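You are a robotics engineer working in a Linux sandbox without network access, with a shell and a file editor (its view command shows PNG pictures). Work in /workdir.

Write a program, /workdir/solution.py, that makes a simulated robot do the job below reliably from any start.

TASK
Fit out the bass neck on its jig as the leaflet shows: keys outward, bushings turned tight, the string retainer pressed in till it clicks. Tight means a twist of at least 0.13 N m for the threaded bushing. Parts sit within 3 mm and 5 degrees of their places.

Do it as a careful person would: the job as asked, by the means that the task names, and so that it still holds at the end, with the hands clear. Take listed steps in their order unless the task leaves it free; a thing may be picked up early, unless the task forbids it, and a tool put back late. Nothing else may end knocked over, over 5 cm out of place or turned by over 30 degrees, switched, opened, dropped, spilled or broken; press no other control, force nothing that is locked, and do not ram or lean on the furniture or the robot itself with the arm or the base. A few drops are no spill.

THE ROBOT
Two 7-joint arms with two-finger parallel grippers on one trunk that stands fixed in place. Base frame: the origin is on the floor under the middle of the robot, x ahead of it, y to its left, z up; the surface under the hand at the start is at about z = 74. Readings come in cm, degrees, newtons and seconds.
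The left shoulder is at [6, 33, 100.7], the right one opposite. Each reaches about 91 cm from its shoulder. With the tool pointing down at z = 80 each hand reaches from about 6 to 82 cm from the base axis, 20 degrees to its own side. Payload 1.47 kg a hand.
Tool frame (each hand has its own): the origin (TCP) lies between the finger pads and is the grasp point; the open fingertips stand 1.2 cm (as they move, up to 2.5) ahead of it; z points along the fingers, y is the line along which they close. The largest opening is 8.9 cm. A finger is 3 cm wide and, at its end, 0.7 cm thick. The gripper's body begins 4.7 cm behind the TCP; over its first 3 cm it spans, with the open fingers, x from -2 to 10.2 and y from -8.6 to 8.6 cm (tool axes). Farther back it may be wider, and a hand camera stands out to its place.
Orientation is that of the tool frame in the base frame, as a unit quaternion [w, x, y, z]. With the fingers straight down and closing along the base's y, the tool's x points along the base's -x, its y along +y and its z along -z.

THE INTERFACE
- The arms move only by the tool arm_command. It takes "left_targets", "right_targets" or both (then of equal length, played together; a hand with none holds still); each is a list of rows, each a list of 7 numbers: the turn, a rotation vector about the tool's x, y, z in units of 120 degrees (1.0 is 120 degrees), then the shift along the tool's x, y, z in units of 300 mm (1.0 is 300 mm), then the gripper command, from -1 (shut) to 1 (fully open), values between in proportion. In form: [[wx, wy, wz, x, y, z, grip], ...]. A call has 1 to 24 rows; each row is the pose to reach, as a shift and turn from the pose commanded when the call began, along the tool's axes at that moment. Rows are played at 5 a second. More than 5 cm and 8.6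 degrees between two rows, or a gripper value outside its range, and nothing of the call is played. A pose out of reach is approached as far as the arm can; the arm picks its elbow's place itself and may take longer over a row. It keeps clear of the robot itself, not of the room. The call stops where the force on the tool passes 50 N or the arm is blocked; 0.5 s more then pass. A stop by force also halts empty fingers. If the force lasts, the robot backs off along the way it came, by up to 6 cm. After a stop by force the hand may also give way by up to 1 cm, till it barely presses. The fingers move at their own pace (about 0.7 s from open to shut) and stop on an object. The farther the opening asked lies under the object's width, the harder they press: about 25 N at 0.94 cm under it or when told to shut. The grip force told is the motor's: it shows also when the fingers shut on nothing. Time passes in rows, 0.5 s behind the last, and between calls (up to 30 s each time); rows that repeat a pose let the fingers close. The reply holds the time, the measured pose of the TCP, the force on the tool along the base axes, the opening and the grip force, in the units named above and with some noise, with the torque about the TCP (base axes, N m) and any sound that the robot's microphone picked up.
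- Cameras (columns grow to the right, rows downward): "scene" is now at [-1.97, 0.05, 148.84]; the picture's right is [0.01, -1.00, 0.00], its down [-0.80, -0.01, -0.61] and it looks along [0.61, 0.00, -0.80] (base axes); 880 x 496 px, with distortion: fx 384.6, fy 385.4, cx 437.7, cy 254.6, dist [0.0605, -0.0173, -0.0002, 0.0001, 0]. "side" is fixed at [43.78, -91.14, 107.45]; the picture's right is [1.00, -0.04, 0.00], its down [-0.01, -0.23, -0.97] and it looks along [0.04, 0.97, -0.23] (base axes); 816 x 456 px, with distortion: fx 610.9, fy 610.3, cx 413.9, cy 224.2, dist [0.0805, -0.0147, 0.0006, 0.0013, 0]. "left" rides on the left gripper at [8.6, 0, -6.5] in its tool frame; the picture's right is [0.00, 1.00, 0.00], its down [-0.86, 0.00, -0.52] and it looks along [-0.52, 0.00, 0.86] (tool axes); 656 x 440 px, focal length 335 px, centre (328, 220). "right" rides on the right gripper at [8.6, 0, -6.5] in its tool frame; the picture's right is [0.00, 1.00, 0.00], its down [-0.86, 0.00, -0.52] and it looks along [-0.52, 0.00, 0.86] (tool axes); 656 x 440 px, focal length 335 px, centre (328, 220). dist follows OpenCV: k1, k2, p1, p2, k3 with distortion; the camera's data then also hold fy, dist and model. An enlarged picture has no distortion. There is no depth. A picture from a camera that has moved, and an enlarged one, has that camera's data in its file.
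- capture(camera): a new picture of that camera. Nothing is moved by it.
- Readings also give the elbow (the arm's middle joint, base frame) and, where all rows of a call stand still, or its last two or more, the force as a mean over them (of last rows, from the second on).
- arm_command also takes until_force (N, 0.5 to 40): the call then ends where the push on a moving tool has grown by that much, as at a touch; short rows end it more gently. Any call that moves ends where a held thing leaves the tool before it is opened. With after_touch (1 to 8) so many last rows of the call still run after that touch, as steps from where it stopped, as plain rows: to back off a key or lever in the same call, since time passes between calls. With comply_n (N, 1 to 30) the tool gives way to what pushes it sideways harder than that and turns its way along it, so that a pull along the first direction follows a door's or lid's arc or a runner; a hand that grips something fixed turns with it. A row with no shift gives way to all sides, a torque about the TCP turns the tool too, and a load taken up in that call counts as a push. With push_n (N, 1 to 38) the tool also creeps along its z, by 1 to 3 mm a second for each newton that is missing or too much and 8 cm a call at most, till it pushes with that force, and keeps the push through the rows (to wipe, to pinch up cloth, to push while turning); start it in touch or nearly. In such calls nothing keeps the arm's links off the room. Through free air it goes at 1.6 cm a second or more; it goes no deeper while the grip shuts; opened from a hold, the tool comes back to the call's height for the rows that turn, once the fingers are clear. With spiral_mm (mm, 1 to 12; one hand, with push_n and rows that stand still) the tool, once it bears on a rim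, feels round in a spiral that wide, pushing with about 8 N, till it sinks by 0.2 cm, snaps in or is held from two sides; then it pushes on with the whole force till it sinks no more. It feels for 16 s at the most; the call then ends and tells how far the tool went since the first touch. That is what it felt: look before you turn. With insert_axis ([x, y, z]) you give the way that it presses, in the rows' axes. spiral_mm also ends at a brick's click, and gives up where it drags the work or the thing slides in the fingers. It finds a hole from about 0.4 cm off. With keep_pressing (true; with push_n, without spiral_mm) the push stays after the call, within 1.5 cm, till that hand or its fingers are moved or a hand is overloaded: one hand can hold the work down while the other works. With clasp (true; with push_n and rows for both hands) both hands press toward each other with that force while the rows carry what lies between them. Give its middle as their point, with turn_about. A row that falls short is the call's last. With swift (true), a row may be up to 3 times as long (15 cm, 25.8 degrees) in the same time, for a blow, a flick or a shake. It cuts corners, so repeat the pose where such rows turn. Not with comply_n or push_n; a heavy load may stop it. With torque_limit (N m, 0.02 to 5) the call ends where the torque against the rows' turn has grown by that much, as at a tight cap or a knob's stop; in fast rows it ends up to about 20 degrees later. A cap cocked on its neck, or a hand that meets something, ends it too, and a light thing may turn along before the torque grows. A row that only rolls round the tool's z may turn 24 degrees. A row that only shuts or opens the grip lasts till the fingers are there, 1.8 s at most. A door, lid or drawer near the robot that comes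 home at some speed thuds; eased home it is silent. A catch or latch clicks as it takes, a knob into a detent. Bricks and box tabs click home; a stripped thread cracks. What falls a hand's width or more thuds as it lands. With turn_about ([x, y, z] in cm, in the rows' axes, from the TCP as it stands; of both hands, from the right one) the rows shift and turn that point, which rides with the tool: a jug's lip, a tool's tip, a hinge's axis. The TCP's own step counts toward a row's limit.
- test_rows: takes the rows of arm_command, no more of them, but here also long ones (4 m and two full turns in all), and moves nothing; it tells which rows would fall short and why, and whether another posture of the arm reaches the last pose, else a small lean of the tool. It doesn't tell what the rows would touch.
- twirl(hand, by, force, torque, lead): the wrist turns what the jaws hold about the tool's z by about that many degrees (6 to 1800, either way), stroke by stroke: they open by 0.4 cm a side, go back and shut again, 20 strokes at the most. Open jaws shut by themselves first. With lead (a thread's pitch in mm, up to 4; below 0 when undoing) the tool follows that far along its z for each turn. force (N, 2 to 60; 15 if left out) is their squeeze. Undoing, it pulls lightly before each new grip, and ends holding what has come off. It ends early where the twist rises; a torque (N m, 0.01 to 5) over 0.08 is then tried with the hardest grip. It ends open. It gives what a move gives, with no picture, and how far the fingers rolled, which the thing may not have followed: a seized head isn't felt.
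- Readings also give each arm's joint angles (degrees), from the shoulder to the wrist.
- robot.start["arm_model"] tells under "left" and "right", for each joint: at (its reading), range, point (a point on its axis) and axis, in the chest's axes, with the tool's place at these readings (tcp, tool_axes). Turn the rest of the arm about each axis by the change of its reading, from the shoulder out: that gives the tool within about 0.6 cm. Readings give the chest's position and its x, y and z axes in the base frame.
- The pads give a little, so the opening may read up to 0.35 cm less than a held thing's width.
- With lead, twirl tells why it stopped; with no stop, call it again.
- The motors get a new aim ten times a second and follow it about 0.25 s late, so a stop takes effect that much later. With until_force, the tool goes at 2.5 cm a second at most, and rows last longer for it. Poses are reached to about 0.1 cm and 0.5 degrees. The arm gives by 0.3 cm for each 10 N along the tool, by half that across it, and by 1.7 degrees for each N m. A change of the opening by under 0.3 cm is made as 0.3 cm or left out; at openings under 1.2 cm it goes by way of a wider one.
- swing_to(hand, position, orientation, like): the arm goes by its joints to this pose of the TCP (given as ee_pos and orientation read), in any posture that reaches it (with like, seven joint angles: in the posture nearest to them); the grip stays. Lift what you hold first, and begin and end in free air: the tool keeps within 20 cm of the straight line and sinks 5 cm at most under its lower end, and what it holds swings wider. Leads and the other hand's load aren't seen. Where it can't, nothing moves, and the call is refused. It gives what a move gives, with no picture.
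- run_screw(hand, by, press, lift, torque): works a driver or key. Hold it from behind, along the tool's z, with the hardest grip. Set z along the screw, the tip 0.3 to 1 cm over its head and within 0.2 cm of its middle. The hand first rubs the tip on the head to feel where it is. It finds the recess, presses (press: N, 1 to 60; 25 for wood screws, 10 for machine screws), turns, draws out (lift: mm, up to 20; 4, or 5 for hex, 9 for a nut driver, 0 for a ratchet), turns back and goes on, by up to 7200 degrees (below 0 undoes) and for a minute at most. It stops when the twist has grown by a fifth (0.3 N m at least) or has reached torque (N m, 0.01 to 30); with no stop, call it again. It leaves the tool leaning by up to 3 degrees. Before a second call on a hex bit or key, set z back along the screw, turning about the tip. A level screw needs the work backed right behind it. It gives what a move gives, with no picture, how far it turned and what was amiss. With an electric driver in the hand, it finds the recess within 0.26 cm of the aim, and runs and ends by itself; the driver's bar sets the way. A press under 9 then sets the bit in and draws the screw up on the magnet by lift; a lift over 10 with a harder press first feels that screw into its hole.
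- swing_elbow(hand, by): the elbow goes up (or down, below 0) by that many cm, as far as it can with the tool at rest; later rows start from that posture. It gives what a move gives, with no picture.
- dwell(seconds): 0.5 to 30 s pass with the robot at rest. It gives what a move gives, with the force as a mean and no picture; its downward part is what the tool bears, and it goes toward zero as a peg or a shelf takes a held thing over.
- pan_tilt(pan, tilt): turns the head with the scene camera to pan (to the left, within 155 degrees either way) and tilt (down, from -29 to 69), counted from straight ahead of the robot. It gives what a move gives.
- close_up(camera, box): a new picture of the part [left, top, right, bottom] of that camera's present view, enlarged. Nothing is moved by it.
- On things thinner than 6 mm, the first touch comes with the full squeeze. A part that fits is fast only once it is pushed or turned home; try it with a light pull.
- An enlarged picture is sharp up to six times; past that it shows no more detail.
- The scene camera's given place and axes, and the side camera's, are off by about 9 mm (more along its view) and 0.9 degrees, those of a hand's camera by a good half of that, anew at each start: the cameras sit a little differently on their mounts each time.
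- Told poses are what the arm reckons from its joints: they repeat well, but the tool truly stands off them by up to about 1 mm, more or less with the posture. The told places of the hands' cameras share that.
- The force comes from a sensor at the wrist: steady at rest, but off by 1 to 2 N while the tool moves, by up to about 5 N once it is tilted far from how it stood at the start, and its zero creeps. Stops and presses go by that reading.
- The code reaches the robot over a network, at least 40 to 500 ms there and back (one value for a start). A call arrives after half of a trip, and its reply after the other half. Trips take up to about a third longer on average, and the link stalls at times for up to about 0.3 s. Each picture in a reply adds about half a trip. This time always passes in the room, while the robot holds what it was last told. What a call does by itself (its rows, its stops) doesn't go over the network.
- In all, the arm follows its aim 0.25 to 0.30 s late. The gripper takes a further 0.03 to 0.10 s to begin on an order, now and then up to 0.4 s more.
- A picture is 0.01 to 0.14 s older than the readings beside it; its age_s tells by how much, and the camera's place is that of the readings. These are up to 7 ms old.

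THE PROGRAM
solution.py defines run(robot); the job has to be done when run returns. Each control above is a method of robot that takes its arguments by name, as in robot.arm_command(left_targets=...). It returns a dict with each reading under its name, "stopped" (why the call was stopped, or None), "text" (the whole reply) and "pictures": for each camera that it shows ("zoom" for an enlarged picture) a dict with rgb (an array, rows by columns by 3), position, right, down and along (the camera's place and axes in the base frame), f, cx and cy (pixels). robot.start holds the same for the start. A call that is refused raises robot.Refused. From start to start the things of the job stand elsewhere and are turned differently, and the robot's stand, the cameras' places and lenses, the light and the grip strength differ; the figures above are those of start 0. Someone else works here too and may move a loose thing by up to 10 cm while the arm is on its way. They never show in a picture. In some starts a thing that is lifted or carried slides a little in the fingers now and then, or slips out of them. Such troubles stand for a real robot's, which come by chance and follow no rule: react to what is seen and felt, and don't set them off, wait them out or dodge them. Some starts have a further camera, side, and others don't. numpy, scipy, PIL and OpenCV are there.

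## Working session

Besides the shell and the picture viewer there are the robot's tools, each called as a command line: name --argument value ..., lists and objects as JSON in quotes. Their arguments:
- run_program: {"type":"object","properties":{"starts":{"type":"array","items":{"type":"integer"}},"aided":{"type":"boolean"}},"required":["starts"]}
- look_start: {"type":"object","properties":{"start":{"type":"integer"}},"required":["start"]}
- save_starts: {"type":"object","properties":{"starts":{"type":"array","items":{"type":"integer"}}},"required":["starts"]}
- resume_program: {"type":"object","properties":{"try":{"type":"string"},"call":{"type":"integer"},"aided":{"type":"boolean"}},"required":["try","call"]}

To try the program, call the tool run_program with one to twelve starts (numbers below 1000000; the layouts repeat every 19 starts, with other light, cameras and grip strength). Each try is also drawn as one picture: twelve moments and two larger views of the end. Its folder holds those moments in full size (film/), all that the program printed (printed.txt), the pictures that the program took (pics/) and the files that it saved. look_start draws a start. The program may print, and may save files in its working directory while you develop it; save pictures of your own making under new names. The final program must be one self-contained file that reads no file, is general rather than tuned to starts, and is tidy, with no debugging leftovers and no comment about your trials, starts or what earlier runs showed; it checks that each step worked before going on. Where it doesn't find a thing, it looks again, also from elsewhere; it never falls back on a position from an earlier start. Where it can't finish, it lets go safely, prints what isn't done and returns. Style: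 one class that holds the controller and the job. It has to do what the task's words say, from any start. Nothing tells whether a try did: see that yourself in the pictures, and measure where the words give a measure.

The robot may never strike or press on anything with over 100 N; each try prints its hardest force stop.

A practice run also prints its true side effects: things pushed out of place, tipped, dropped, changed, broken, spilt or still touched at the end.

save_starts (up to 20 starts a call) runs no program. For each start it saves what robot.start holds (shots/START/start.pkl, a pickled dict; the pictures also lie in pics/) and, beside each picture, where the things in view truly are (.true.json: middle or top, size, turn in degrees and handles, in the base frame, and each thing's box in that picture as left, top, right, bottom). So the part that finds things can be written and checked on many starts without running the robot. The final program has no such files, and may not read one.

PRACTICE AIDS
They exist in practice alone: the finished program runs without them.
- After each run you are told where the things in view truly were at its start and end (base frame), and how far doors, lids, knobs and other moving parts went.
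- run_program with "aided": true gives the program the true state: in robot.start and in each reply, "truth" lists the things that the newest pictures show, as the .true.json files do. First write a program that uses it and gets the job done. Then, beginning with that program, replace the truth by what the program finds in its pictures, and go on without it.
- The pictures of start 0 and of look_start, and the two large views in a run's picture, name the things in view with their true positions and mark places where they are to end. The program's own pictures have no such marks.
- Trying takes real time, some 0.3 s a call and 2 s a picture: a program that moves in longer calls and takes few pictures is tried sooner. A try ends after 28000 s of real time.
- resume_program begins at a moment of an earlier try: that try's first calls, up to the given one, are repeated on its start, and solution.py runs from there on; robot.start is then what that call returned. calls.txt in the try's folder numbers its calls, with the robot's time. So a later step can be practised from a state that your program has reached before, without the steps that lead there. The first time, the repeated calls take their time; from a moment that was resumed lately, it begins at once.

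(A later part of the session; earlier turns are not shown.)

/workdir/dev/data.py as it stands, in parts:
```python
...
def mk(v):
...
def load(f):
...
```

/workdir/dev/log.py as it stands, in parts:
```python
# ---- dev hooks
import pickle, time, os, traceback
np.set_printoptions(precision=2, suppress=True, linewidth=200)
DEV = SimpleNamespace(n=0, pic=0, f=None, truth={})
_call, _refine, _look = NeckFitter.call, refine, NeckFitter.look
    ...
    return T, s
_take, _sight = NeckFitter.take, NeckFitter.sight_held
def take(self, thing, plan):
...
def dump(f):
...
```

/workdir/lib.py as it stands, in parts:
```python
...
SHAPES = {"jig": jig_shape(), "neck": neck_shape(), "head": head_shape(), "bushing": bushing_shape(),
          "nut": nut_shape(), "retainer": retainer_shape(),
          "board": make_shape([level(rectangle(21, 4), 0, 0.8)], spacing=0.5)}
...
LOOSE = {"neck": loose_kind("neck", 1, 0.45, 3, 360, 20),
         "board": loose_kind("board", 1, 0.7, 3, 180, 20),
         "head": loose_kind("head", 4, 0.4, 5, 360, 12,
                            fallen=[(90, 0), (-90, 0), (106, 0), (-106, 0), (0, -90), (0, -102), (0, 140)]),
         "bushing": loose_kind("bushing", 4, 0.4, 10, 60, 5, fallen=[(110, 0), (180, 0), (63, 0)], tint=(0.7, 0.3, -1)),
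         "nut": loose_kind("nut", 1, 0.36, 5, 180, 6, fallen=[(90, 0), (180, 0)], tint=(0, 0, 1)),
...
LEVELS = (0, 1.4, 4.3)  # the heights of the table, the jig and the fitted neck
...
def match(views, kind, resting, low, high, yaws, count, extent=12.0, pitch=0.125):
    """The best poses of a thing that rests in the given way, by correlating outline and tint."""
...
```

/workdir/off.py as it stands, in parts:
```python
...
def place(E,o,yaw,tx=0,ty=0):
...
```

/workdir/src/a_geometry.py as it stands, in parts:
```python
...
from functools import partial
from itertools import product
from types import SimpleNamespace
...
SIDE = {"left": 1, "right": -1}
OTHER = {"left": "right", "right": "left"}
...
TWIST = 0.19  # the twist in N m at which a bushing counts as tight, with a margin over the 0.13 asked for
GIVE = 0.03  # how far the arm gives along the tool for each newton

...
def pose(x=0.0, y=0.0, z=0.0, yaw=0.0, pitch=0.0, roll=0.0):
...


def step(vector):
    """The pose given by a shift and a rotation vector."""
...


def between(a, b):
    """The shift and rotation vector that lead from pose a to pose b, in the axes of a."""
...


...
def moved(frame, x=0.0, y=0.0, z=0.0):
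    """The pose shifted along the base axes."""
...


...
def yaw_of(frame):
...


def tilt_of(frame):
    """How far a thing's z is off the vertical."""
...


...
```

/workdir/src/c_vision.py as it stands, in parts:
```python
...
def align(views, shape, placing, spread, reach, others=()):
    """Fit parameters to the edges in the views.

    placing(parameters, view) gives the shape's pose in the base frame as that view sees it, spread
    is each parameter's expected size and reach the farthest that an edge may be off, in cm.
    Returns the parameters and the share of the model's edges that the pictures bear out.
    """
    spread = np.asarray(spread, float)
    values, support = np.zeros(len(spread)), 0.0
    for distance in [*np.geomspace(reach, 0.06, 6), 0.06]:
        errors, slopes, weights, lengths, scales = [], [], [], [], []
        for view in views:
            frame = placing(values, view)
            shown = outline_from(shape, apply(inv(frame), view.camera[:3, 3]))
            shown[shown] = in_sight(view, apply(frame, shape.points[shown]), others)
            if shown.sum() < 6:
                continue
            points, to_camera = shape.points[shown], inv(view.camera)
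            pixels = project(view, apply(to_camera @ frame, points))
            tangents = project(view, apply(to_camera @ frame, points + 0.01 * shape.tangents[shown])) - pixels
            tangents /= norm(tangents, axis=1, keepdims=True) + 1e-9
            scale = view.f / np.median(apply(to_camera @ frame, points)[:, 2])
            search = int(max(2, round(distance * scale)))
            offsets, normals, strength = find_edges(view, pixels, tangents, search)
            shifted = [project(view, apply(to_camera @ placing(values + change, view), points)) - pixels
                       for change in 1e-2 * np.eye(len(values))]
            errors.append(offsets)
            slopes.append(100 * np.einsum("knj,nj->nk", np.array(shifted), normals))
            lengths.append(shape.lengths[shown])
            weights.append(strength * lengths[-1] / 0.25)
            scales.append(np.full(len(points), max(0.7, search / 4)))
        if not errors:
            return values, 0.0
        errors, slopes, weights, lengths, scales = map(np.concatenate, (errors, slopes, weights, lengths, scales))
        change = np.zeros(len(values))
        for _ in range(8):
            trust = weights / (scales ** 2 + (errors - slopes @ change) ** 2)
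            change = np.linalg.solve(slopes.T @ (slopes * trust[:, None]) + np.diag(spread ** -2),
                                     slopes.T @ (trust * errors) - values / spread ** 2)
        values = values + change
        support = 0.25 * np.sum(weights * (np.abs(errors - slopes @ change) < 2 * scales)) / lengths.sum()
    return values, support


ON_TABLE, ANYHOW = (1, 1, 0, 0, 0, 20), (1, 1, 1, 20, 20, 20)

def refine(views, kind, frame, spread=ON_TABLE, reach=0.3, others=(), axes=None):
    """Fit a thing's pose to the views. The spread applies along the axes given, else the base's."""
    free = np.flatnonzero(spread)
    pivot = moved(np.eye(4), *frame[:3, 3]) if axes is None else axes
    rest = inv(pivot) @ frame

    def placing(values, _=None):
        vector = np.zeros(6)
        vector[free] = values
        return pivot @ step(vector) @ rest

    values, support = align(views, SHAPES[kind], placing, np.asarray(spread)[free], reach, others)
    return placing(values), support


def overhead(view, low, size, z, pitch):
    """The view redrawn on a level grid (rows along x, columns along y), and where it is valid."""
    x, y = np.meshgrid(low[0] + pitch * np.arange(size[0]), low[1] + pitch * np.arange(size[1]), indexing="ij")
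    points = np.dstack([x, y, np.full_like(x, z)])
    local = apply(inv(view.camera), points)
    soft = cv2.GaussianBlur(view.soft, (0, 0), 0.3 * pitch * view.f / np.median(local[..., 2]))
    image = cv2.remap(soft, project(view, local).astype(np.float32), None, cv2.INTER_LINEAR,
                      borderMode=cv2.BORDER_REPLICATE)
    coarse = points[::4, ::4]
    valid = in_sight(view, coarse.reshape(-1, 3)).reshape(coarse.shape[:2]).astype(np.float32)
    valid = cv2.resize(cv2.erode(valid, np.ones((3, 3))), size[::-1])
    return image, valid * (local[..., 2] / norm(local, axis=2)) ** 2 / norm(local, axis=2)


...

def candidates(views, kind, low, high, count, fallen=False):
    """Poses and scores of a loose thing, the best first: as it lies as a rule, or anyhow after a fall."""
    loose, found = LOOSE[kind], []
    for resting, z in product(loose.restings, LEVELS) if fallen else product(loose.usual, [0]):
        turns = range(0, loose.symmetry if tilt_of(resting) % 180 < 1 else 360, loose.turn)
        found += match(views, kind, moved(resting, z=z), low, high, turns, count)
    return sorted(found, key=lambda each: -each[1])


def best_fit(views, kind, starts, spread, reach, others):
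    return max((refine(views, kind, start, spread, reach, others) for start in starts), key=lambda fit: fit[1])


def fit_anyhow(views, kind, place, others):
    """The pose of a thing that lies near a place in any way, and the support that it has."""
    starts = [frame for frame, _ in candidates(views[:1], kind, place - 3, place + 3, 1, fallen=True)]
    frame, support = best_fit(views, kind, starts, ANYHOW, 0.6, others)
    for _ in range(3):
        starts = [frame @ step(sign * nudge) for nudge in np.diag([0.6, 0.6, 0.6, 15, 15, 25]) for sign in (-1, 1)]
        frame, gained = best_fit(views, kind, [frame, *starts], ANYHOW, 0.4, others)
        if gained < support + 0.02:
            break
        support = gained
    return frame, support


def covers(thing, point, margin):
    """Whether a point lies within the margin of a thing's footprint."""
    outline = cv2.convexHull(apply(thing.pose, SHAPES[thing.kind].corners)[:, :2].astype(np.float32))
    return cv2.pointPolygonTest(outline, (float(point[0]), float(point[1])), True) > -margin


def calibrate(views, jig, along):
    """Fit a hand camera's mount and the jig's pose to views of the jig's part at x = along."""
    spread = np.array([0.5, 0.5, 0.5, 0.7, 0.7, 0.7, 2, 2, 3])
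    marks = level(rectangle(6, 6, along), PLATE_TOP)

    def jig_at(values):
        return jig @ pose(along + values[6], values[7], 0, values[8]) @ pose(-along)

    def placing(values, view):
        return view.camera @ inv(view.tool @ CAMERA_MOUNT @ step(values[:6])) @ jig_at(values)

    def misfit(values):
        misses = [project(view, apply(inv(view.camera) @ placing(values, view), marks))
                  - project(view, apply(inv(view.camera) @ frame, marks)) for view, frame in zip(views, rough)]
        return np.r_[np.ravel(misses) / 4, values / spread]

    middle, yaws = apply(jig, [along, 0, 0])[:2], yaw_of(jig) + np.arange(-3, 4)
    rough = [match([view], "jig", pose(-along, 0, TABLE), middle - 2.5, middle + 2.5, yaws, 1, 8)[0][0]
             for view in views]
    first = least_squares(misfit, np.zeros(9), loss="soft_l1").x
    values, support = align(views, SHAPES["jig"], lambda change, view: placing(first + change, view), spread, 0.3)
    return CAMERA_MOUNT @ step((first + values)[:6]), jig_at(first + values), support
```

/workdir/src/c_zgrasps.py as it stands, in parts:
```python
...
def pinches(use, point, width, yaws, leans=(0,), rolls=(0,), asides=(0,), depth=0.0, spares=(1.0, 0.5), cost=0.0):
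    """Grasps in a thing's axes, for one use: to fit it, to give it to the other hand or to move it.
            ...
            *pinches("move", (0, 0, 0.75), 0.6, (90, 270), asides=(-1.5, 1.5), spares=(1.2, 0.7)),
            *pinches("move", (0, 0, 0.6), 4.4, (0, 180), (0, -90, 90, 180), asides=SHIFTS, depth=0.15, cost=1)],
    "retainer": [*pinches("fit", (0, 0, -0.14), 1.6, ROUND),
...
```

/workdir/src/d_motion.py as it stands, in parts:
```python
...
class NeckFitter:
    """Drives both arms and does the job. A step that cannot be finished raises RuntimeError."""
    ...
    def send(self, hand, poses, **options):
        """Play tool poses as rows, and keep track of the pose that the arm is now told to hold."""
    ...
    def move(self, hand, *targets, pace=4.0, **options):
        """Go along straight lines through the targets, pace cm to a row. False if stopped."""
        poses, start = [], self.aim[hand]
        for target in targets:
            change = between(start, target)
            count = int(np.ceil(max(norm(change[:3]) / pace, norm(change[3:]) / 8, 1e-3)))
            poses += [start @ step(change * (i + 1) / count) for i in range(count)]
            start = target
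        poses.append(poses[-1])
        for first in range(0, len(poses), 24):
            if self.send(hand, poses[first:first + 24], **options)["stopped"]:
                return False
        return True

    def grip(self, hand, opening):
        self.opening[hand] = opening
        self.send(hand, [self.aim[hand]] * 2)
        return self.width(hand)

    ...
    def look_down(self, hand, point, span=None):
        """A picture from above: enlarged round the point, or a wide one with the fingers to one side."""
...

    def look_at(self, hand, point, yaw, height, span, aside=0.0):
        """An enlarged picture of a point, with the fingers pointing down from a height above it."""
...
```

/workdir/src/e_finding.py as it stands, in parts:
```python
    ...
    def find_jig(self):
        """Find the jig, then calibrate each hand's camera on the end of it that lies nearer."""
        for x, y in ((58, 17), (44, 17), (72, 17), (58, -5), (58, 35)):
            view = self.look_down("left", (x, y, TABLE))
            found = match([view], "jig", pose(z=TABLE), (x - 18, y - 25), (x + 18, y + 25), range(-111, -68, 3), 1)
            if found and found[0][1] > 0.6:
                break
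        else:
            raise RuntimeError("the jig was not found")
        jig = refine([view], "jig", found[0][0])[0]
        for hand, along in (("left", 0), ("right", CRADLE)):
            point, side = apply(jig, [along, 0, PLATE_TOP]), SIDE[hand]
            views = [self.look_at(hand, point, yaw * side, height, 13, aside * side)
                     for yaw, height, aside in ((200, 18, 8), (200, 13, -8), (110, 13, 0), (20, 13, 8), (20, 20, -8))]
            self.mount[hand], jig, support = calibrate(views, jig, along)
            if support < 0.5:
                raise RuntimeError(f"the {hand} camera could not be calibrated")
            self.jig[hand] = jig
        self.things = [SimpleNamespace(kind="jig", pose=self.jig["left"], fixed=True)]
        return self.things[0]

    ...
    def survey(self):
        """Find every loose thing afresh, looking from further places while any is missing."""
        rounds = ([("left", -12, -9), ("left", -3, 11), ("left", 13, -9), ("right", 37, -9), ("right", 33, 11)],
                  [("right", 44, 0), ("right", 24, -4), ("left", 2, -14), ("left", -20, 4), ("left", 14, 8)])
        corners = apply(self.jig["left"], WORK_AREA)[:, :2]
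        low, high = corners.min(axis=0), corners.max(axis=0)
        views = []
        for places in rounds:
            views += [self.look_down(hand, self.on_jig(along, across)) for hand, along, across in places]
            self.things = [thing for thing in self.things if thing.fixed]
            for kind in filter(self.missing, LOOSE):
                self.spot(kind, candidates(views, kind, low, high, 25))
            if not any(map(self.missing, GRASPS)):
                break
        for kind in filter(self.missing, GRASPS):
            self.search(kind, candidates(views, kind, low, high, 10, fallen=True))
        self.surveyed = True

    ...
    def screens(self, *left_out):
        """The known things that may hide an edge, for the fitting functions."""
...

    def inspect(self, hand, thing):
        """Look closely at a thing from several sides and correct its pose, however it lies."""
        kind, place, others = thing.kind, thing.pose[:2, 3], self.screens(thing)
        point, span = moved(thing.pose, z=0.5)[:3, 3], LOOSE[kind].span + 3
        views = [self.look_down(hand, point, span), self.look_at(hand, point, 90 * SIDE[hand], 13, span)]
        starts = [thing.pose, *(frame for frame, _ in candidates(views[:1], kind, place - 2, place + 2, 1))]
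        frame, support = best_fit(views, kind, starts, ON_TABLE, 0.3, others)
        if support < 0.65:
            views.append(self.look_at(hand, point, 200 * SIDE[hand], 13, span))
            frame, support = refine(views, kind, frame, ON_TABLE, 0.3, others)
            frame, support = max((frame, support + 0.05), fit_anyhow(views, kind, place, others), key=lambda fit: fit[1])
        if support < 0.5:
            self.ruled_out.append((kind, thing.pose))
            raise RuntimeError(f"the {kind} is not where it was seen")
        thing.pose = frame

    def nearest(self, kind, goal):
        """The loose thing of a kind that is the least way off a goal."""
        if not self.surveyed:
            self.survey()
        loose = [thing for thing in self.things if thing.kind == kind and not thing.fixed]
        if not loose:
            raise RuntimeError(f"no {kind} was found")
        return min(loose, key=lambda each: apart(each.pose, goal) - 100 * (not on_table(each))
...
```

View /tmp/a.png

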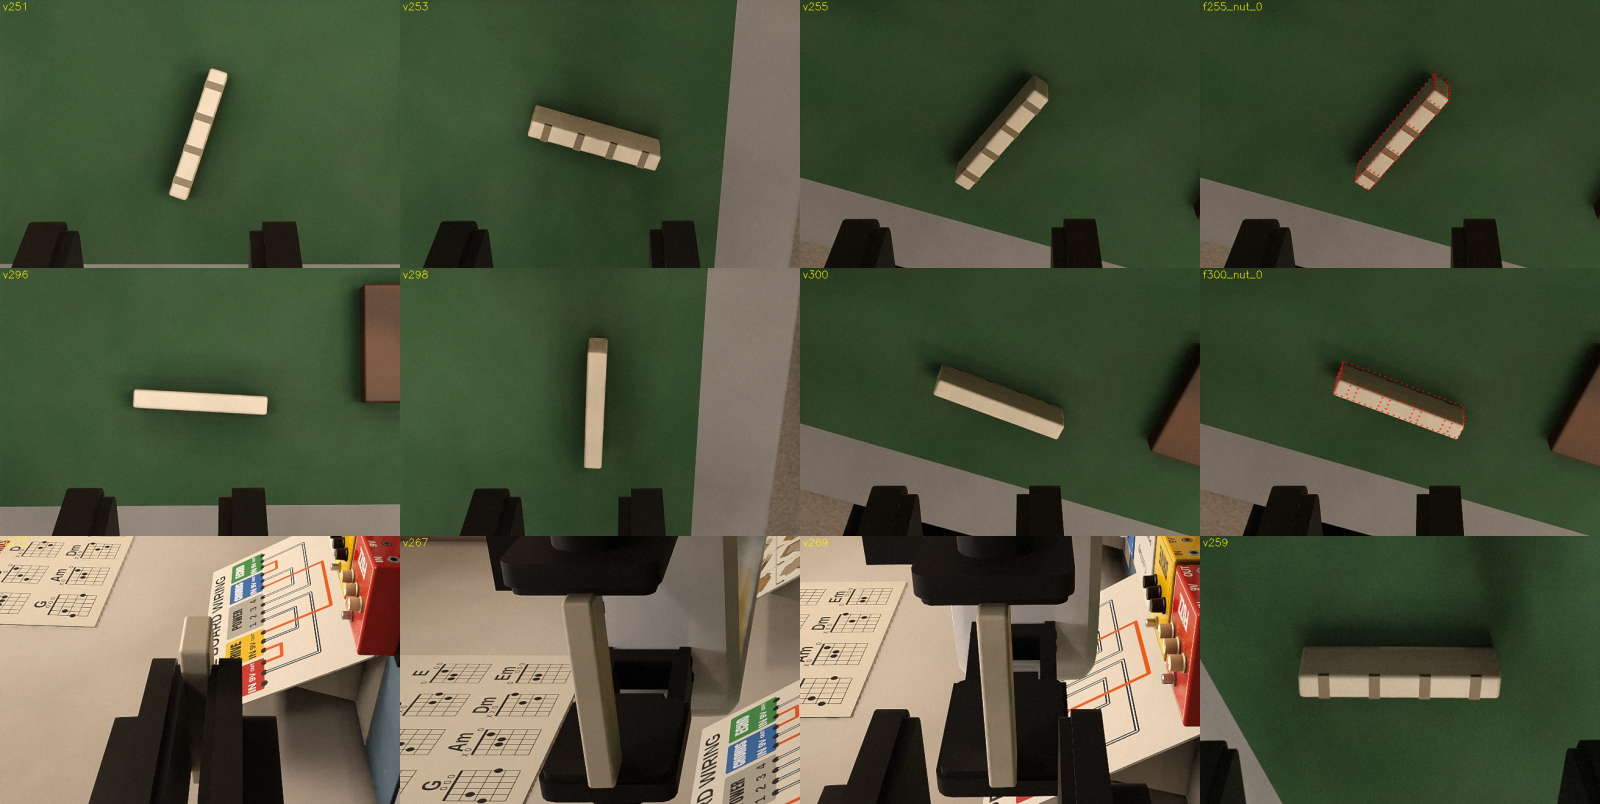

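```bash
cd /workdir && python3 - <<'EOF'
import re
def sub(path, a, b, n=1):
    s = open(path).read()
    assert s.count(a) >= 1, (path, a)
    assert n == 0 or s.count(a) == n, (path, a, s.count(a))
    open(path, 'w').write(s.replace(a, b))
V='src/c_vision.py'
sub(V, '''    placing(parameters, view) gives the shape's pose in the base frame as that view sees it, spread
    is each parameter's expected size and reach the farthest that an edge may be off, in cm.
    Returns the parameters and the share of the model's edges that the pictures bear out.
    """
    spread = np.asarray(spread, float)
    values, support = np.zeros(len(spread)), 0.0
''', '''    placing(parameters, number) gives the shape's pose in the base frame as that view sees it, spread
    is each parameter's expected size and reach the farthest that an edge may be off, in cm. Returns
    the parameters, the length of the model's edges in sight and the share that the pictures bear out.
    """
    spread = np.asarray(spread, float)
    values = np.zeros(len(spread))
''')
sub(V, '''        for view in views:
            frame = placing(values, view)
''', '''        for number, view in enumerate(views):
            frame = placing(values, number)
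''')
sub(V, "placing(values + change, view), points)) - pixels", "placing(values + change, number), points)) - pixels")
sub(V, "            return values, 0.0\n", "            return values, 0.0, 0.0\n")
sub(V, '''        support = 0.25 * np.sum(weights * (np.abs(errors - slopes @ change) < 2 * scales)) / lengths.sum()
    return values, support
''', '''    borne_out = 0.25 * np.sum(weights * (np.abs(errors - slopes @ change) < 2 * scales))
    return values, lengths.sum(), borne_out / lengths.sum()
''')
s = open(V).read()
a = s.index('def refine('); b = s.index('def overhead(')
s = s[:a] + '''def refine(views, kind, frame, spread=ON_TABLE, reach=0.3, others=(), axes=None, sway=0.0):
    """Fit a thing's pose to the views.

    The spread applies along the axes given, else the base's. Sway is how far each camera may stand
    off its told place. The fit's support is the share of the thing's edges that the pictures bear
    out; its evidence is the length of those edges less the length of the others.
    """
    free = np.flatnonzero(spread)
    pivot = moved(np.eye(4), *frame[:3, 3]) if axes is None else axes
    rest = inv(pivot) @ frame

    def placing(values, number=None):
        vector = np.zeros(6)
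        vector[free] = values[:len(free)]
        placed = pivot @ step(vector) @ rest
        if not sway or number is None:
            return placed
        return moved(placed, *views[number].camera[:3, :2] @ values[len(free):].reshape(-1, 2)[number])

    sizes = [*np.asarray(spread)[free], *([sway] * 2 * len(views) if sway else [])]
    values, length, support = align(views, SHAPES[kind], placing, sizes, reach, others)
    return SimpleNamespace(pose=placing(values), support=support, evidence=length * (2 * support - 1))


def best_fit(views, kind, starts, *arguments, **options):
    return max((refine(views, kind, start, *arguments, **options) for start in starts), key=lambda fit: fit.evidence)


''' + s[b:]
a = s.index('def best_fit(views, kind, starts, spread'); b = s.index('def covers(')
s = s[:a] + '''def fit_anyhow(views, kind, place, others):
    """Fit a thing that lies near a place in any way."""
    starts = [frame for frame, _ in candidates(views[:1], kind, place - 3, place + 3, 1, fallen=True)]
    fit = best_fit(views, kind, starts, ANYHOW, 0.6, others, sway=SWAY)
    for _ in range(3):
        nudges = np.diag([0.6, 0.6, 0.6, 15, 15, 25])
        starts = [fit.pose @ step(nudge) for nudge in (*nudges, *-nudges, (0, 0, 0, 0, 0, 0))]
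        fit, before = best_fit(views, kind, starts, ANYHOW, 0.4, others, sway=SWAY), fit
        if fit.support < before.support + 0.02:
            break
    return fit


''' + s[b:]
s = s.replace('''    values, support = align(views, SHAPES["jig"], lambda change, view: placing(first + change, view), spread, 0.3)
''', '''    values, _, support = align(views, SHAPES["jig"], lambda change, n: placing(first + change, views[n]), spread, 0.3)
''')
open(V, 'w').write(s)
sub('src/a_geometry.py', 'GIVE = 0.03', 'SWAY = 0.08  # how far the tool may truly stand off its told place\nGIVE = 0.03')
E='src/e_finding.py'
sub(E, 'jig = refine([view], "jig", found[0][0])[0]', 'jig = refine([view], "jig", found[0][0]).pose')
EOF
grep -n "refine(\|best_fit(\|fit_anyhow(" src/*.py; cat dev/data.py
```

```text
src/c_vision.py:104:def refine(views, kind, frame, spread=ON_TABLE, reach=0.3, others=(), axes=None, sway=0.0):
src/c_vision.py:128:def best_fit(views, kind, starts, *arguments, **options):
src/c_vision.py:129:    return max((refine(views, kind, start, *arguments, **options) for start in starts), key=lambda fit: fit.evidence)
src/c_vision.py:232:def fit_anyhow(views, kind, place, others):
src/c_vision.py:235:    fit = best_fit(views, kind, starts, ANYHOW, 0.6, others, sway=SWAY)
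src/c_vision.py:239:        fit, before = best_fit(views, kind, starts, ANYHOW, 0.4, others, sway=SWAY), fit
src/e_finding.py:12:        jig = refine([view], "jig", found[0][0]).pose
src/e_finding.py:81:        frame, support = best_fit(views, kind, starts, ON_TABLE, 0.3, others)
src/e_finding.py:84:            frame, support = refine(views, kind, frame, ON_TABLE, 0.3, others)
src/e_finding.py:85:            frame, support = max((frame, support + 0.05), fit_anyhow(views, kind, place, others), key=lambda fit: fit[1])
src/f_handling.py:98:        thing.pose, support = refine([view], thing.kind, thing.pose, (0.3, 0.3, 0, 0, 0, 3), 0.25, others)
src/f_handling.py:128:        frame, support = refine([view], kind, view.tool @ held.pose, (0.1, 0.1, 0, 0, 0, 2), 0.15, axes=pads)
src/f_handling.py:130:        fits = [refine([view], kind, view.tool @ moved(held.pose, x, 0, z), (0.4, 0.1, 0.4, 2, 8, 8), 0.4, axes=pads)
src/f_handling.py:194:                seen, _ = refine([view], base.kind, base.pose, (0.1, 0.1, 0, 0, 0, 0.2), 0.15, self.screens(base))
src/f_handling.py:250:        frame, support = best_fit(views, thing.kind, starts, (0.3, 0.3, 0.3, 4, 4, 4), 0.4, fingers)
src/g_job.py:26:            frame, support = refine(views, thing.kind, thing.pose, (0.3, 0.3, 0.3, 5, 5, 5), 0.3, self.screens(thing))
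src/g_job.py:84:        bushing.pose, support = best_fit([view], "bushing", [seat, moved(seat, z=0.4)], (0.05, 0.05, 0.5, 0, 0, 10),
import sys; sys.path.insert(0,'/workdir')
from lib import *
import pickle,time,glob,os
np.set_printoptions(precision=2,suppress=True,linewidth=200)
def mk(v):
    v=SimpleNamespace(**v); v.soft=cv2.GaussianBlur(np.sqrt(v.rgb.astype(np.float32)), (0, 0), 0.9); return v
def load(f):
    d=pickle.load(open(f,'rb')); d['V']={k:mk(v) for k,v in d['V'].items()}; return d
def tile(ims,f,cols=3,w=656):
    ims=[cv2.resize(i,(w,int(w*i.shape[0]/i.shape[1])),interpolation=cv2.INTER_AREA) for i in ims]
    h=max(i.shape[0] for i in ims); ims=[np.pad(i,((0,h-i.shape[0]),(0,0),(0,0))) for i in ims]
    while len(ims)%cols: ims.append(0*ims[0])
    cv2.imwrite(f,np.vstack([np.hstack(ims[i:i+cols]) for i in range(0,len(ims),cols)])[...,::-1])
def draw(v,kind,T,im=None,others=(),col=(255,0,0),r=10):
    im=v.rgb.copy() if im is None else im; sh=SHAPES[kind]
    s=outline_from(sh,apply(inv(T),v.camera[:3,3])); s[s]=in_sight(v,apply(T,sh.points[s]),others)
    for p in project(v,apply(inv(v.camera)@T,sh.points[s])): cv2.circle(im,(int(p[0]*16),int(p[1]*16)),r,col,-1,cv2.LINE_AA,4)
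    return im
NAMES={'machine head':'head','threaded bushing':'bushing','bone nut':'nut','string retainer':'retainer','bass neck':'neck','bushing board':'board'}
def true_pose(t):
    k=NAMES[t['name']]; x,y,z=t['centre']; T=pose(x,y,t['foot_top_z'][0],t['yaw'])
    if k=='head': T=T@pose(0,2.15)
    if k=='neck': T=T@pose(-18.25)
    if k=='retainer': T=pose(x,y,z,t['yaw'])
    return k,T
def full(f):
    d=load(f); c=pickle.load(open(f.replace('data','cal'),'rb'))
    for v in d['V'].values(): v.camera=v.tool@(c['ml'] if v.hand=='left' else c['mr'])
    d['J']=c['J']; d['true']=[true_pose(t) for t in d['T'] if t['name'] in NAMES]
    return d
```

```bash
cd /workdir && python3 - <<'EOF'
def sub(path, a, b, n=1):
    s = open(path).read()
    assert s.count(a) >= 1, (path, a)
    assert n == 0 or s.count(a) == n, (path, a, s.count(a))
    open(path, 'w').write(s.replace(a, b))
E='src/e_finding.py'
s = open(E).read()
a = s.index('    def inspect('); b = s.index('    def nearest(')
s = s[:a] + '''    def close_views(self, hand, point, span):
        """Enlarged pictures of a point from all the sides that can be reached, by this hand first."""
        for each, yaw in product((hand, OTHER[hand]), (None, 90, 200)):
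            with suppress(RuntimeError):
                yield self.look_at(each, point, yaw * SIDE[each], 13, span) if yaw else self.look_down(each, point, span)

    def inspect(self, hand, thing):
        """Look closely at a thing from several sides and correct its pose, however it lies."""
        kind, place, others = thing.kind, thing.pose[:2, 3], self.screens(thing)
        sights = self.close_views(hand, moved(thing.pose, z=0.5)[:3, 3], LOOSE[kind].span + 3)
        views = list(islice(sights, 2))
        starts = [thing.pose, *(frame for frame, _ in candidates(views[:1], kind, place - 2, place + 2, 1))]
        fit = best_fit(views, kind, starts, ON_TABLE, 0.3, others, sway=SWAY)
        if views and fit.support < 0.78:
            views += islice(sights, 1)
            fit = refine(views, kind, fit.pose, ON_TABLE, 0.3, others, sway=SWAY)
            free = fit_anyhow(views, kind, place, others)
            if free.support > fit.support + 0.05 and free.evidence > fit.evidence:
                fit = free
        if fit.support < 0.5:
            self.ruled_out.append((kind, thing.pose))
            raise RuntimeError(f"the {kind} is not where it was seen")
        thing.pose = fit.pose

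''' + s[b:]
open(E, 'w').write(s)
sub('src/a_geometry.py', 'from itertools import product', 'from itertools import islice, product')
F='src/f_handling.py'
sub(F, '''        thing.pose, support = refine([view], thing.kind, thing.pose, (0.3, 0.3, 0, 0, 0, 3), 0.25, others)
        if support < 0.45:
            raise RuntimeError(f"the {thing.kind} has moved")
''', '''        fit = refine([view], thing.kind, thing.pose, (0.3, 0.3, 0, 0, 0, 3), 0.25, others)
        if fit.support < 0.45:
            raise RuntimeError(f"the {thing.kind} has moved")
        thing.pose = fit.pose
''')
sub(F, '''        frame, support = refine([view], kind, view.tool @ held.pose, (0.1, 0.1, 0, 0, 0, 2), 0.15, axes=pads)
        slides = [(0, 0)] if support > 0.7 else product((0, -0.7, 0.7), (0, 0.5, 1, 1.5))
        fits = [refine([view], kind, view.tool @ moved(held.pose, x, 0, z), (0.4, 0.1, 0.4, 2, 8, 8), 0.4, axes=pads)
                for x, z in slides]
        frame, support = max([(frame, support + 0.08), *fits], key=lambda fit: fit[1])
        if support < 0.5:
            raise RuntimeError(f"the {kind} has slipped in the fingers")
        held.pose, held.thing.pose = inv(view.tool) @ frame, frame
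''', '''        fit = refine([view], kind, view.tool @ held.pose, (0.1, 0.1, 0, 0, 0, 2), 0.15, axes=pads)
        slides = [(0, 0)] if fit.support > 0.7 else product((0, -0.7, 0.7), (0, 0.5, 1, 1.5))
        starts = [view.tool @ moved(held.pose, x, 0, z) for x, z in slides]
        slid = best_fit([view], kind, starts, (0.4, 0.1, 0.4, 2, 8, 8), 0.4, axes=pads)
        if slid.support > fit.support + 0.08 and slid.evidence > fit.evidence:
            fit = slid
        if fit.support < 0.5:
            raise RuntimeError(f"the {kind} has slipped in the fingers")
        held.pose, held.thing.pose = inv(view.tool) @ fit.pose, fit.pose
''')
sub(F, '''                seen, _ = refine([view], base.kind, base.pose, (0.1, 0.1, 0, 0, 0, 0.2), 0.15, self.screens(base))
                seat = seen @ inv(base.pose) @ goal
''', '''                fit = refine([view], base.kind, base.pose, (0.1, 0.1, 0, 0, 0, 0.2), 0.15, self.screens(base))
                seat = fit.pose @ inv(base.pose) @ goal
''')
sub(F, '''        frame, support = best_fit(views, thing.kind, starts, (0.3, 0.3, 0.3, 4, 4, 4), 0.4, fingers)
        if support < 0.5 or not self.move("left", frame @ grasp.hold, until_force=4):
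''', '''        fit = best_fit(views, thing.kind, starts, (0.3, 0.3, 0.3, 4, 4, 4), 0.4, fingers)
        if fit.support < 0.5 or not self.move("left", fit.pose @ grasp.hold, until_force=4):
''')
G='src/g_job.py'
sub(G, '''            frame, support = refine(views, thing.kind, thing.pose, (0.3, 0.3, 0.3, 5, 5, 5), 0.3, self.screens(thing))
            if support < 0.4 or norm(frame[:3, 3] - thing.pose[:3, 3]) > 0.35 or tilt_of(frame) > 5:
''', '''            fit = refine(views, thing.kind, thing.pose, (0.3, 0.3, 0.3, 5, 5, 5), 0.3, self.screens(thing))
            if fit.support < 0.4 or norm(fit.pose[:3, 3] - thing.pose[:3, 3]) > 0.35 or tilt_of(fit.pose) > 5:
''')
sub(G, '''        bushing.pose, support = best_fit([view], "bushing", [seat, moved(seat, z=0.4)], (0.05, 0.05, 0.5, 0, 0, 10),
                                         0.3, self.screens(bushing))
        if "twist" not in str(stop) or support < 0.5 or bushing.pose[2, 3] > seat[2, 3] + 0.2:
''', '''        fit = best_fit([view], "bushing", [seat, moved(seat, z=0.4)], (0.05, 0.05, 0.5, 0, 0, 10), 0.3,
                       self.screens(bushing))
        bushing.pose = fit.pose
        if "twist" not in str(stop) or fit.support < 0.5 or fit.pose[2, 3] > seat[2, 3] + 0.2:
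''')
D='src/d_motion.py'
s = open(D).read()
a = s.index('        poses, start = [], self.aim[hand]'); b = s.index('    def grip(')
s = s[:a] + '''        while targets:
            poses = []
            for start, target in zip([self.aim[hand], *targets], targets):
                change = between(start, target)
                count = int(np.ceil(max(norm(change[:3]) / pace, norm(change[3:]) / 8, 1e-3) - 1e-6))
                poses += [start @ step(change * (i + 1) / count) for i in range(count)]
            poses, targets = (poses + poses[-1:])[:24], poses[24:]
            if self.send(hand, poses, **options)["stopped"]:
                return False
        return True

''' + s[b:]
open(D, 'w').write(s)
sub('src/c_zgrasps.py', '''            *pinches("move", (0, 0, 0.6), 4.4,''', '''            *pinches("move", (0, 0, 0.45), 0.6, (90, 270), [180], asides=(0, -1.5, 1.5), spares=(1.2, 0.7)),
            *pinches("move", (0, 0, 0.6), 1.2, (90, 270), [0], (-90, 90), (0, -1.5, 1.5), depth=0.15),
            *pinches("move", (0, 0, 0.6), 4.4,''')
L='dev/log.py'
s = open(L).read()
a = s.index('def refine(views'); b = s.index('_take, _sight')
s = s[:a] + '''def note(tag, who, views, kind, frame, fit, spread, reach, others, axes):
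    T = fit.pose
    d = between(frame, T) if axes is None else np.r_[(inv(axes) @ T)[:3, 3] - (inv(axes) @ frame)[:3, 3], axes[:3, :3].T @ frame[:3, :3] @ between(frame, T)[3:]]
    print('  ', tag, who, kind, [v.n for v in views], 'sup %.2f ev %.0f' % (fit.support, fit.evidence), T[:3, 3], 'yaw %.1f tilt %.0f' % (yaw_of(T), tilt_of(T)), 'd', d)
    pickle.dump(dict(who=who, kind=kind, frame=frame, T=T, spread=spread, reach=reach, others=others, axes=axes, views=[v.n for v in views]), open('f%03d_%s_%d.pkl' % (DEV.n, kind, len([f for f in os.listdir('.') if f.startswith('f%03d_' % DEV.n)])), 'wb'))
def refine(views, kind, frame, spread=ON_TABLE, reach=0.3, others=(), axes=None, sway=0.0):
    fit = _refine(views, kind, frame, spread, reach, others, axes, sway)
    who = sys._getframe(1).f_code.co_name
    if who not in ('<genexpr>', '<listcomp>'): note('fit', who, views, kind, frame, fit, spread, reach, others, axes)
    return fit
NeckFitter.call, NeckFitter.look = call, look
_best = best_fit
def best_fit(views, kind, starts, spread, reach, others=(), axes=None, sway=0.0):
    fit = _best(views, kind, starts, spread, reach, others, axes, sway)
    note('best', sys._getframe(1).f_code.co_name, views, kind, starts[0], fit, spread, reach, others, axes)
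    return fit
''' + s[b:]
s = s.replace('import pickle, time, os, traceback', 'import pickle, time, os, sys, traceback')
open(L, 'w').write(s)
EOF
./build.sh dev/log.py && cat > dev/t_inspect.py <<'EOF'
from data import *
import re
for R in sys.argv[1:]:
    L=open(R+'/log.txt').read().split('\n')
    for l in L:
        m=re.match(r'\s+best inspect (\w+) \[(.*?)\] sup (\S+)',l)
        if not m: continue
        kind=m[1]; ns=eval('['+m[2]+']')
        d=pickle.load(open(R+'/f%03d_%s_0.pkl'%(ns[-1],kind),'rb'))
        V=[mk(pickle.load(open(R+'/v%03d.pkl'%n,'rb'))) for n in ns]
        t=time.time(); f=refine(V,kind,d['T'],ON_TABLE,.3,d['others'],sway=SWAY)
        s='%s %s %s old %s new %.2f ev %.0f %s'%(R[-2:],kind,ns,m[3],f.support,f.evidence,f.pose[:3,3])
        if kind=='nut' or f.support<.78:
            if os.path.exists(R+'/v%03d.pkl'%(ns[-1]+2)) and os.path.exists(R+'/f%03d_%s_0.pkl'%(ns[-1]+2,kind)): V.append(mk(pickle.load(open(R+'/v%03d.pkl'%(ns[-1]+2),'rb'))))
            f=refine(V,kind,f.pose,ON_TABLE,.3,d['others'],sway=SWAY); g=fit_anyhow(V,kind,f.pose[:2,3],d['others'])
            s+=' | %d: %.2f ev %.0f | any %.2f ev %.0f z %.2f tilt %.0f  %.1fs'%(len(V),f.support,f.evidence,g.support,g.evidence,g.pose[2,3],tilt_of(g.pose),time.time()-t)
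        print(s,flush=True)
EOF
cd dev && python3 t_inspect.py ../runs/016_start10 ../runs/016_start8 ../runs/016_start2
```

```text
10 head [39, 41] old 0.66 new 0.87 ev 82 [48.27 37.77 74.  ]
10 head [59, 61] old 0.83 new 0.87 ev 88 [36.5  23.42 74.  ]
10 head [75, 77] old 0.82 new 0.83 ev 67 [34.76 13.45 74.  ]
10 head [91, 93] old 0.73 new 0.83 ev 80 [37.79 32.06 74.  ]
10 neck [111, 113] old 0.75 new 0.82 ev 116 [68.72 29.66 74.  ]
10 bushing [135, 137] old 0.56 new 0.93 ev 42 [58.06 14.97 74.  ]
10 bushing [158, 160] old 0.85 new 0.87 ev 36 [40.99 11.21 74.  ]
10 bushing [186, 188] old 0.83 new 0.93 ev 41 [31.79 27.39 74.  ]
10 bushing [206, 208] old 0.86 new 0.87 ev 36 [34.98 23.18 74.  ]
10 bushing [231, 233] old 0.74 new 0.90 ev 40 [ 49.66 -21.45  74.  ]
10 nut [251, 253] old 0.49 new 0.79 ev 25 [37.24  5.95 74.  ] | 3: 0.85 ev 47 | any 0.87 ev 49 z 73.89 tilt 0  2.1s
10 nut [296, 298] old 0.46 new 0.80 ev 26 [36.35  3.58 74.  ] | 3: 0.75 ev 33 | any 0.92 ev 46 z 75.13 tilt 180  1.9s
10 retainer [343, 345] old 0.66 new 0.75 ev 11 [46.52 -3.47 74.4 ] | 2: 0.75 ev 12 | any 0.81 ev 16 z 74.25 tilt 178  1.6s
t8 head [39, 41] old 0.85 new 0.87 ev 84 [26.21 21.95 74.  ]
t8 head [75, 77] old 0.87 new 0.91 ev 92 [39.63 27.32 74.  ]
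t8 head [105, 107] old 0.79 new 0.83 ev 73 [40.97 34.96 74.  ]
t8 head [121, 123] old 0.72 new 0.79 ev 66 [28.18 41.44 74.  ]
t8 head [146, 148] old 0.77 new 0.89 ev 89 [33.36 28.98 74.  ]
t8 nut [162, 164] old 0.57 new 0.98 ev 42 [47.78 12.16 74.  ] | 3: 0.97 ev 62 | any 0.99 ev 58 z 73.97 tilt 1  2.0s
t8 nut [180, 182] old 0.66 new 0.97 ev 41 [47.77 12.15 74.  ] | 2: 0.97 ev 41 | any 0.99 ev 42 z 73.99 tilt 2  1.5s
t8 head [196, 198] old 0.79 new 0.84 ev 76 [ 22.01 -25.06  74.  ]
t8 neck [216, 218] old 0.77 new 0.82 ev 125 [57.   27.95 74.  ]
t8 bushing [240, 242] old 0.72 new 0.89 ev 37 [33.04  7.52 74.  ]
t8 bushing [269, 271] old 0.72 new 0.90 ev 38 [26.56  7.35 74.  ]
t8 bushing [294, 296] old 0.82 new 0.92 ev 40 [27.37  8.01 74.  ]
t8 bushing [315, 317] old 0.67 new 0.92 ev 40 [34.   -8.62 74.  ]
t8 bushing [356, 358] old 0.61 new 0.92 ev 40 [ 35.39 -28.73  74.  ]
t8 nut [386, 388] old 0.72 new 0.90 ev 28 [26.22  0.07 74.  ] | 2: 0.90 ev 28 | any 1.00 ev 42 z 73.96 tilt 2  1.5s
t8 retainer [408, 410] old 0.71 new 0.87 ev 16 [ 51.41 -25.13  74.8 ]
t2 head [39, 41] old 0.90 new 0.92 ev 89 [40.33 15.79 74.  ]
t2 head [55, 57] old 0.88 new 0.90 ev 85 [36.85 28.21 74.  ]
t2 head [71, 73] old 0.84 new 0.91 ev 83 [45.95  3.58 74.  ]
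t2 head [91, 93] old 0.88 new 0.92 ev 82 [40.21 35.71 74.  ]
t2 neck [111, 114] old 0.84 new 0.83 ev 163 [ 70.53 -12.05  74.  ]
t2 bushing [140, 142] old 0.72 new 0.94 ev 41 [31.94 10.3  74.  ]
t2 bushing [185, 187] old 0.39 new 0.48 ev -2 [42.82 -3.61 74.  ] | 3: 0.39 ev -14 | any 0.96 ev 70 z 74.76 tilt 8  2.9s
t2 bushing [208, 210] old 0.72 new 0.95 ev 43 [32.91 -0.65 74.  ]
t2 bushing [233, 235] old 0.60 new 0.95 ev 43 [ 36.57 -17.53  74.  ]
t2 nut [255, 257] old 0.95 new 0.96 ev 33 [32.17 16.16 74.  ] | 2: 0.96 ev 33 | any 0.96 ev 29 z 74.87 tilt 162  1.4s
t2 retainer [277, 279] old 0.80 new 0.83 ev 16 [37.74  4.72 74.8 ]
```

```bash
cd /workdir && python3 - <<'EOF'
def sub(path, a, b, n=1):
    s = open(path).read()
    assert s.count(a) >= 1, (path, a)
    assert n == 0 or s.count(a) == n, (path, a, s.count(a))
    open(path, 'w').write(s.replace(a, b))
V='src/c_vision.py'
sub(V, '''def candidates(views, kind, low, high, count, fallen=False):
    """Poses and scores of a loose thing, the best first: as it lies as a rule, or anyhow after a fall."""
    loose, found = LOOSE[kind], []
    for resting, z in product(loose.restings, LEVELS) if fallen else product(loose.usual, [0]):
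''', '''def candidates(views, kind, low, high, count, fallen=True, levels=(0,)):
    """Poses and scores of a loose thing, the best first: as it lies as a rule, or also after a fall."""
    loose, found = LOOSE[kind], []
    for resting, z in product(loose.restings if fallen else loose.usual, levels):
''')
sub(V, "place - 3, place + 3, 1, fallen=True)]", "place - 3, place + 3, 1, levels=LEVELS)]")
E='src/e_finding.py'
sub(E, "candidates(views, kind, low, high, 25))", "candidates(views, kind, low, high, 25, fallen=False))")
sub(E, "candidates(views, kind, low, high, 10, fallen=True))", "candidates(views, kind, low, high, 10, levels=LEVELS))")
sub(E, "if views and fit.support < 0.78:", "if views and fit.support < 0.72:")
sub(E, "free.support > fit.support + 0.05 and", "free.support > fit.support + 0.1 and")
EOF
./build.sh dev/log.py && cat > dev/t_inspect.py <<'EOF'
from data import *
import re
for R in sys.argv[2:]:
    L=open(R+'/log.txt').read().split('\n')
    for l in L:
        m=re.match(r'\s+best inspect (\w+) \[(.*?)\] sup (\S+)',l)
        if not m or m[1] not in sys.argv[1]: continue
        kind=m[1]; ns=eval('['+m[2]+']')
        d=pickle.load(open(R+'/f%03d_%s_0.pkl'%(ns[-1],kind),'rb'))
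        V=[mk(pickle.load(open(R+'/v%03d.pkl'%n,'rb'))) for n in ns]
        t=time.time(); p=d['T'][:2,3]
        fits=[refine(V,kind,f,ON_TABLE,.3,d['others'],sway=SWAY) for f,_ in candidates(V[:1],kind,p-2,p+2,1)]
        fits.sort(key=lambda f:-f.evidence)
        print(R[-2:],kind,ns,' | '.join('%.2f ev %.0f tilt %.0f'%(f.support,f.evidence,tilt_of(f.pose)) for f in fits[:3]),'%.1fs'%(time.time()-t),flush=True)
EOF
cd dev && python3 t_inspect.py nut,retainer,bushing,head ../runs/016_start10 ../runs/016_start8 ../runs/016_start2
```

```text
10 head [39, 41] 0.87 ev 82 tilt 0 | 0.30 ev -32 tilt 102 | 0.28 ev -37 tilt 90 1.4s
10 head [59, 61] 0.87 ev 88 tilt 0 | 0.25 ev -37 tilt 90 | 0.26 ev -38 tilt 90 1.4s
10 head [75, 77] 0.82 ev 66 tilt 0 | 0.32 ev -25 tilt 102 | 0.28 ev -37 tilt 90 1.4s
10 head [91, 93] 0.83 ev 80 tilt 0 | 0.27 ev -43 tilt 102 | 0.27 ev -45 tilt 106 1.4s
10 bushing [135, 137] 0.93 ev 42 tilt 0 | 0.35 ev -10 tilt 180 | 0.36 ev -13 tilt 110 0.3s
10 bushing [158, 160] 0.87 ev 36 tilt 0 | 0.45 ev -4 tilt 180 | 0.39 ev -11 tilt 63 0.3s
10 bushing [186, 188] 0.93 ev 42 tilt 0 | 0.40 ev -8 tilt 110 | 0.36 ev -10 tilt 180 0.4s
10 bushing [206, 208] 0.87 ev 36 tilt 0 | 0.46 ev -3 tilt 180 | 0.35 ev -13 tilt 110 0.3s
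10 bushing [231, 233] 0.90 ev 40 tilt 0 | 0.47 ev -2 tilt 180 | 0.34 ev -14 tilt 110 0.3s
10 nut [251, 253] 0.79 ev 25 tilt 0 | 0.74 ev 17 tilt 180 | 0.62 ev 8 tilt 90 0.2s
10 nut [296, 298] 0.98 ev 34 tilt 180 | 0.80 ev 26 tilt 0 | 0.69 ev 16 tilt 90 0.3s
10 retainer [343, 345] 0.76 ev 12 tilt 180 | 0.41 ev -4 tilt 62 | 0.35 ev -6 tilt 90 0.3s
t8 head [39, 41] 0.88 ev 85 tilt 0 | 0.28 ev -39 tilt 102 | 0.27 ev -42 tilt 106 1.3s
t8 head [75, 77] 0.91 ev 92 tilt 0 | 0.23 ev -40 tilt 140 | 0.26 ev -46 tilt 90 1.3s
t8 head [105, 107] 0.82 ev 73 tilt 0 | 0.23 ev -47 tilt 102 | 0.13 ev -56 tilt 140 1.4s
t8 head [121, 123] 0.79 ev 65 tilt 0 | 0.28 ev -39 tilt 102 | 0.27 ev -44 tilt 90 1.4s
t8 head [146, 148] 0.90 ev 90 tilt 0 | 0.29 ev -36 tilt 102 | 0.25 ev -44 tilt 106 1.4s
t8 nut [162, 164] 0.98 ev 42 tilt 0 | 0.98 ev 34 tilt 180 | 0.35 ev -9 tilt 90 0.2s
t8 nut [180, 182] 0.97 ev 41 tilt 0 | 0.98 ev 34 tilt 180 | 0.35 ev -9 tilt 90 0.2s
t8 head [196, 198] 0.84 ev 75 tilt 0 | 0.33 ev -35 tilt 90 | 0.32 ev -35 tilt 90 1.4s
t8 bushing [240, 242] 0.89 ev 37 tilt 0 | 0.45 ev -3 tilt 180 | 0.39 ev -10 tilt 110 0.4s
t8 bushing [269, 271] 0.90 ev 38 tilt 0 | 0.45 ev -3 tilt 180 | 0.35 ev -15 tilt 63 0.4s
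t8 bushing [294, 296] 0.92 ev 40 tilt 0 | 0.41 ev -6 tilt 180 | 0.38 ev -10 tilt 110 0.4s
t8 bushing [315, 317] 0.92 ev 40 tilt 0 | 0.47 ev -2 tilt 180 | 0.39 ev -10 tilt 110 0.3s
t8 bushing [356, 358] 0.92 ev 40 tilt 0 | 0.46 ev -3 tilt 180 | 0.36 ev -13 tilt 110 0.3s
t8 nut [386, 388] 0.90 ev 28 tilt 0 | 0.88 ev 20 tilt 180 | 0.38 ev -7 tilt 90 0.2s
t8 retainer [408, 410] 0.87 ev 16 tilt 90 | 0.66 ev 5 tilt 62 | 0.44 ev -3 tilt 180 0.3s
t2 head [39, 41] 0.92 ev 89 tilt 0 | 0.28 ev -39 tilt 102 | 0.26 ev -43 tilt 90 1.3s
t2 head [55, 57] 0.90 ev 85 tilt 0 | 0.26 ev -35 tilt 90 | 0.26 ev -41 tilt 102 1.3s
t2 head [71, 73] 0.91 ev 83 tilt 0 | 0.33 ev -29 tilt 102 | 0.28 ev -39 tilt 90 1.3s
t2 head [91, 93] 0.92 ev 82 tilt 0 | 0.40 ev -15 tilt 102 | 0.21 ev -47 tilt 90 1.3s
t2 bushing [140, 142] 0.94 ev 42 tilt 0 | 0.43 ev -4 tilt 180 | 0.41 ev -9 tilt 110 0.4s
t2 bushing [185, 187] 0.46 ev -1 tilt 180 | 0.40 ev -9 tilt 0 | 0.34 ev -11 tilt 110 0.3s
t2 bushing [208, 210] 0.95 ev 43 tilt 0 | 0.37 ev -8 tilt 180 | 0.38 ev -10 tilt 110 0.4s
t2 bushing [233, 235] 0.95 ev 43 tilt 0 | 0.49 ev -1 tilt 180 | 0.38 ev -11 tilt 110 0.3s
t2 nut [255, 257] 0.96 ev 33 tilt 0 | 0.93 ev 25 tilt 180 | 0.46 ev -2 tilt 90 0.2s
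t2 retainer [277, 279] 0.83 ev 16 tilt 90 | 0.45 ev -2 tilt 62 | 0.28 ev -10 tilt 180 0.3s
```

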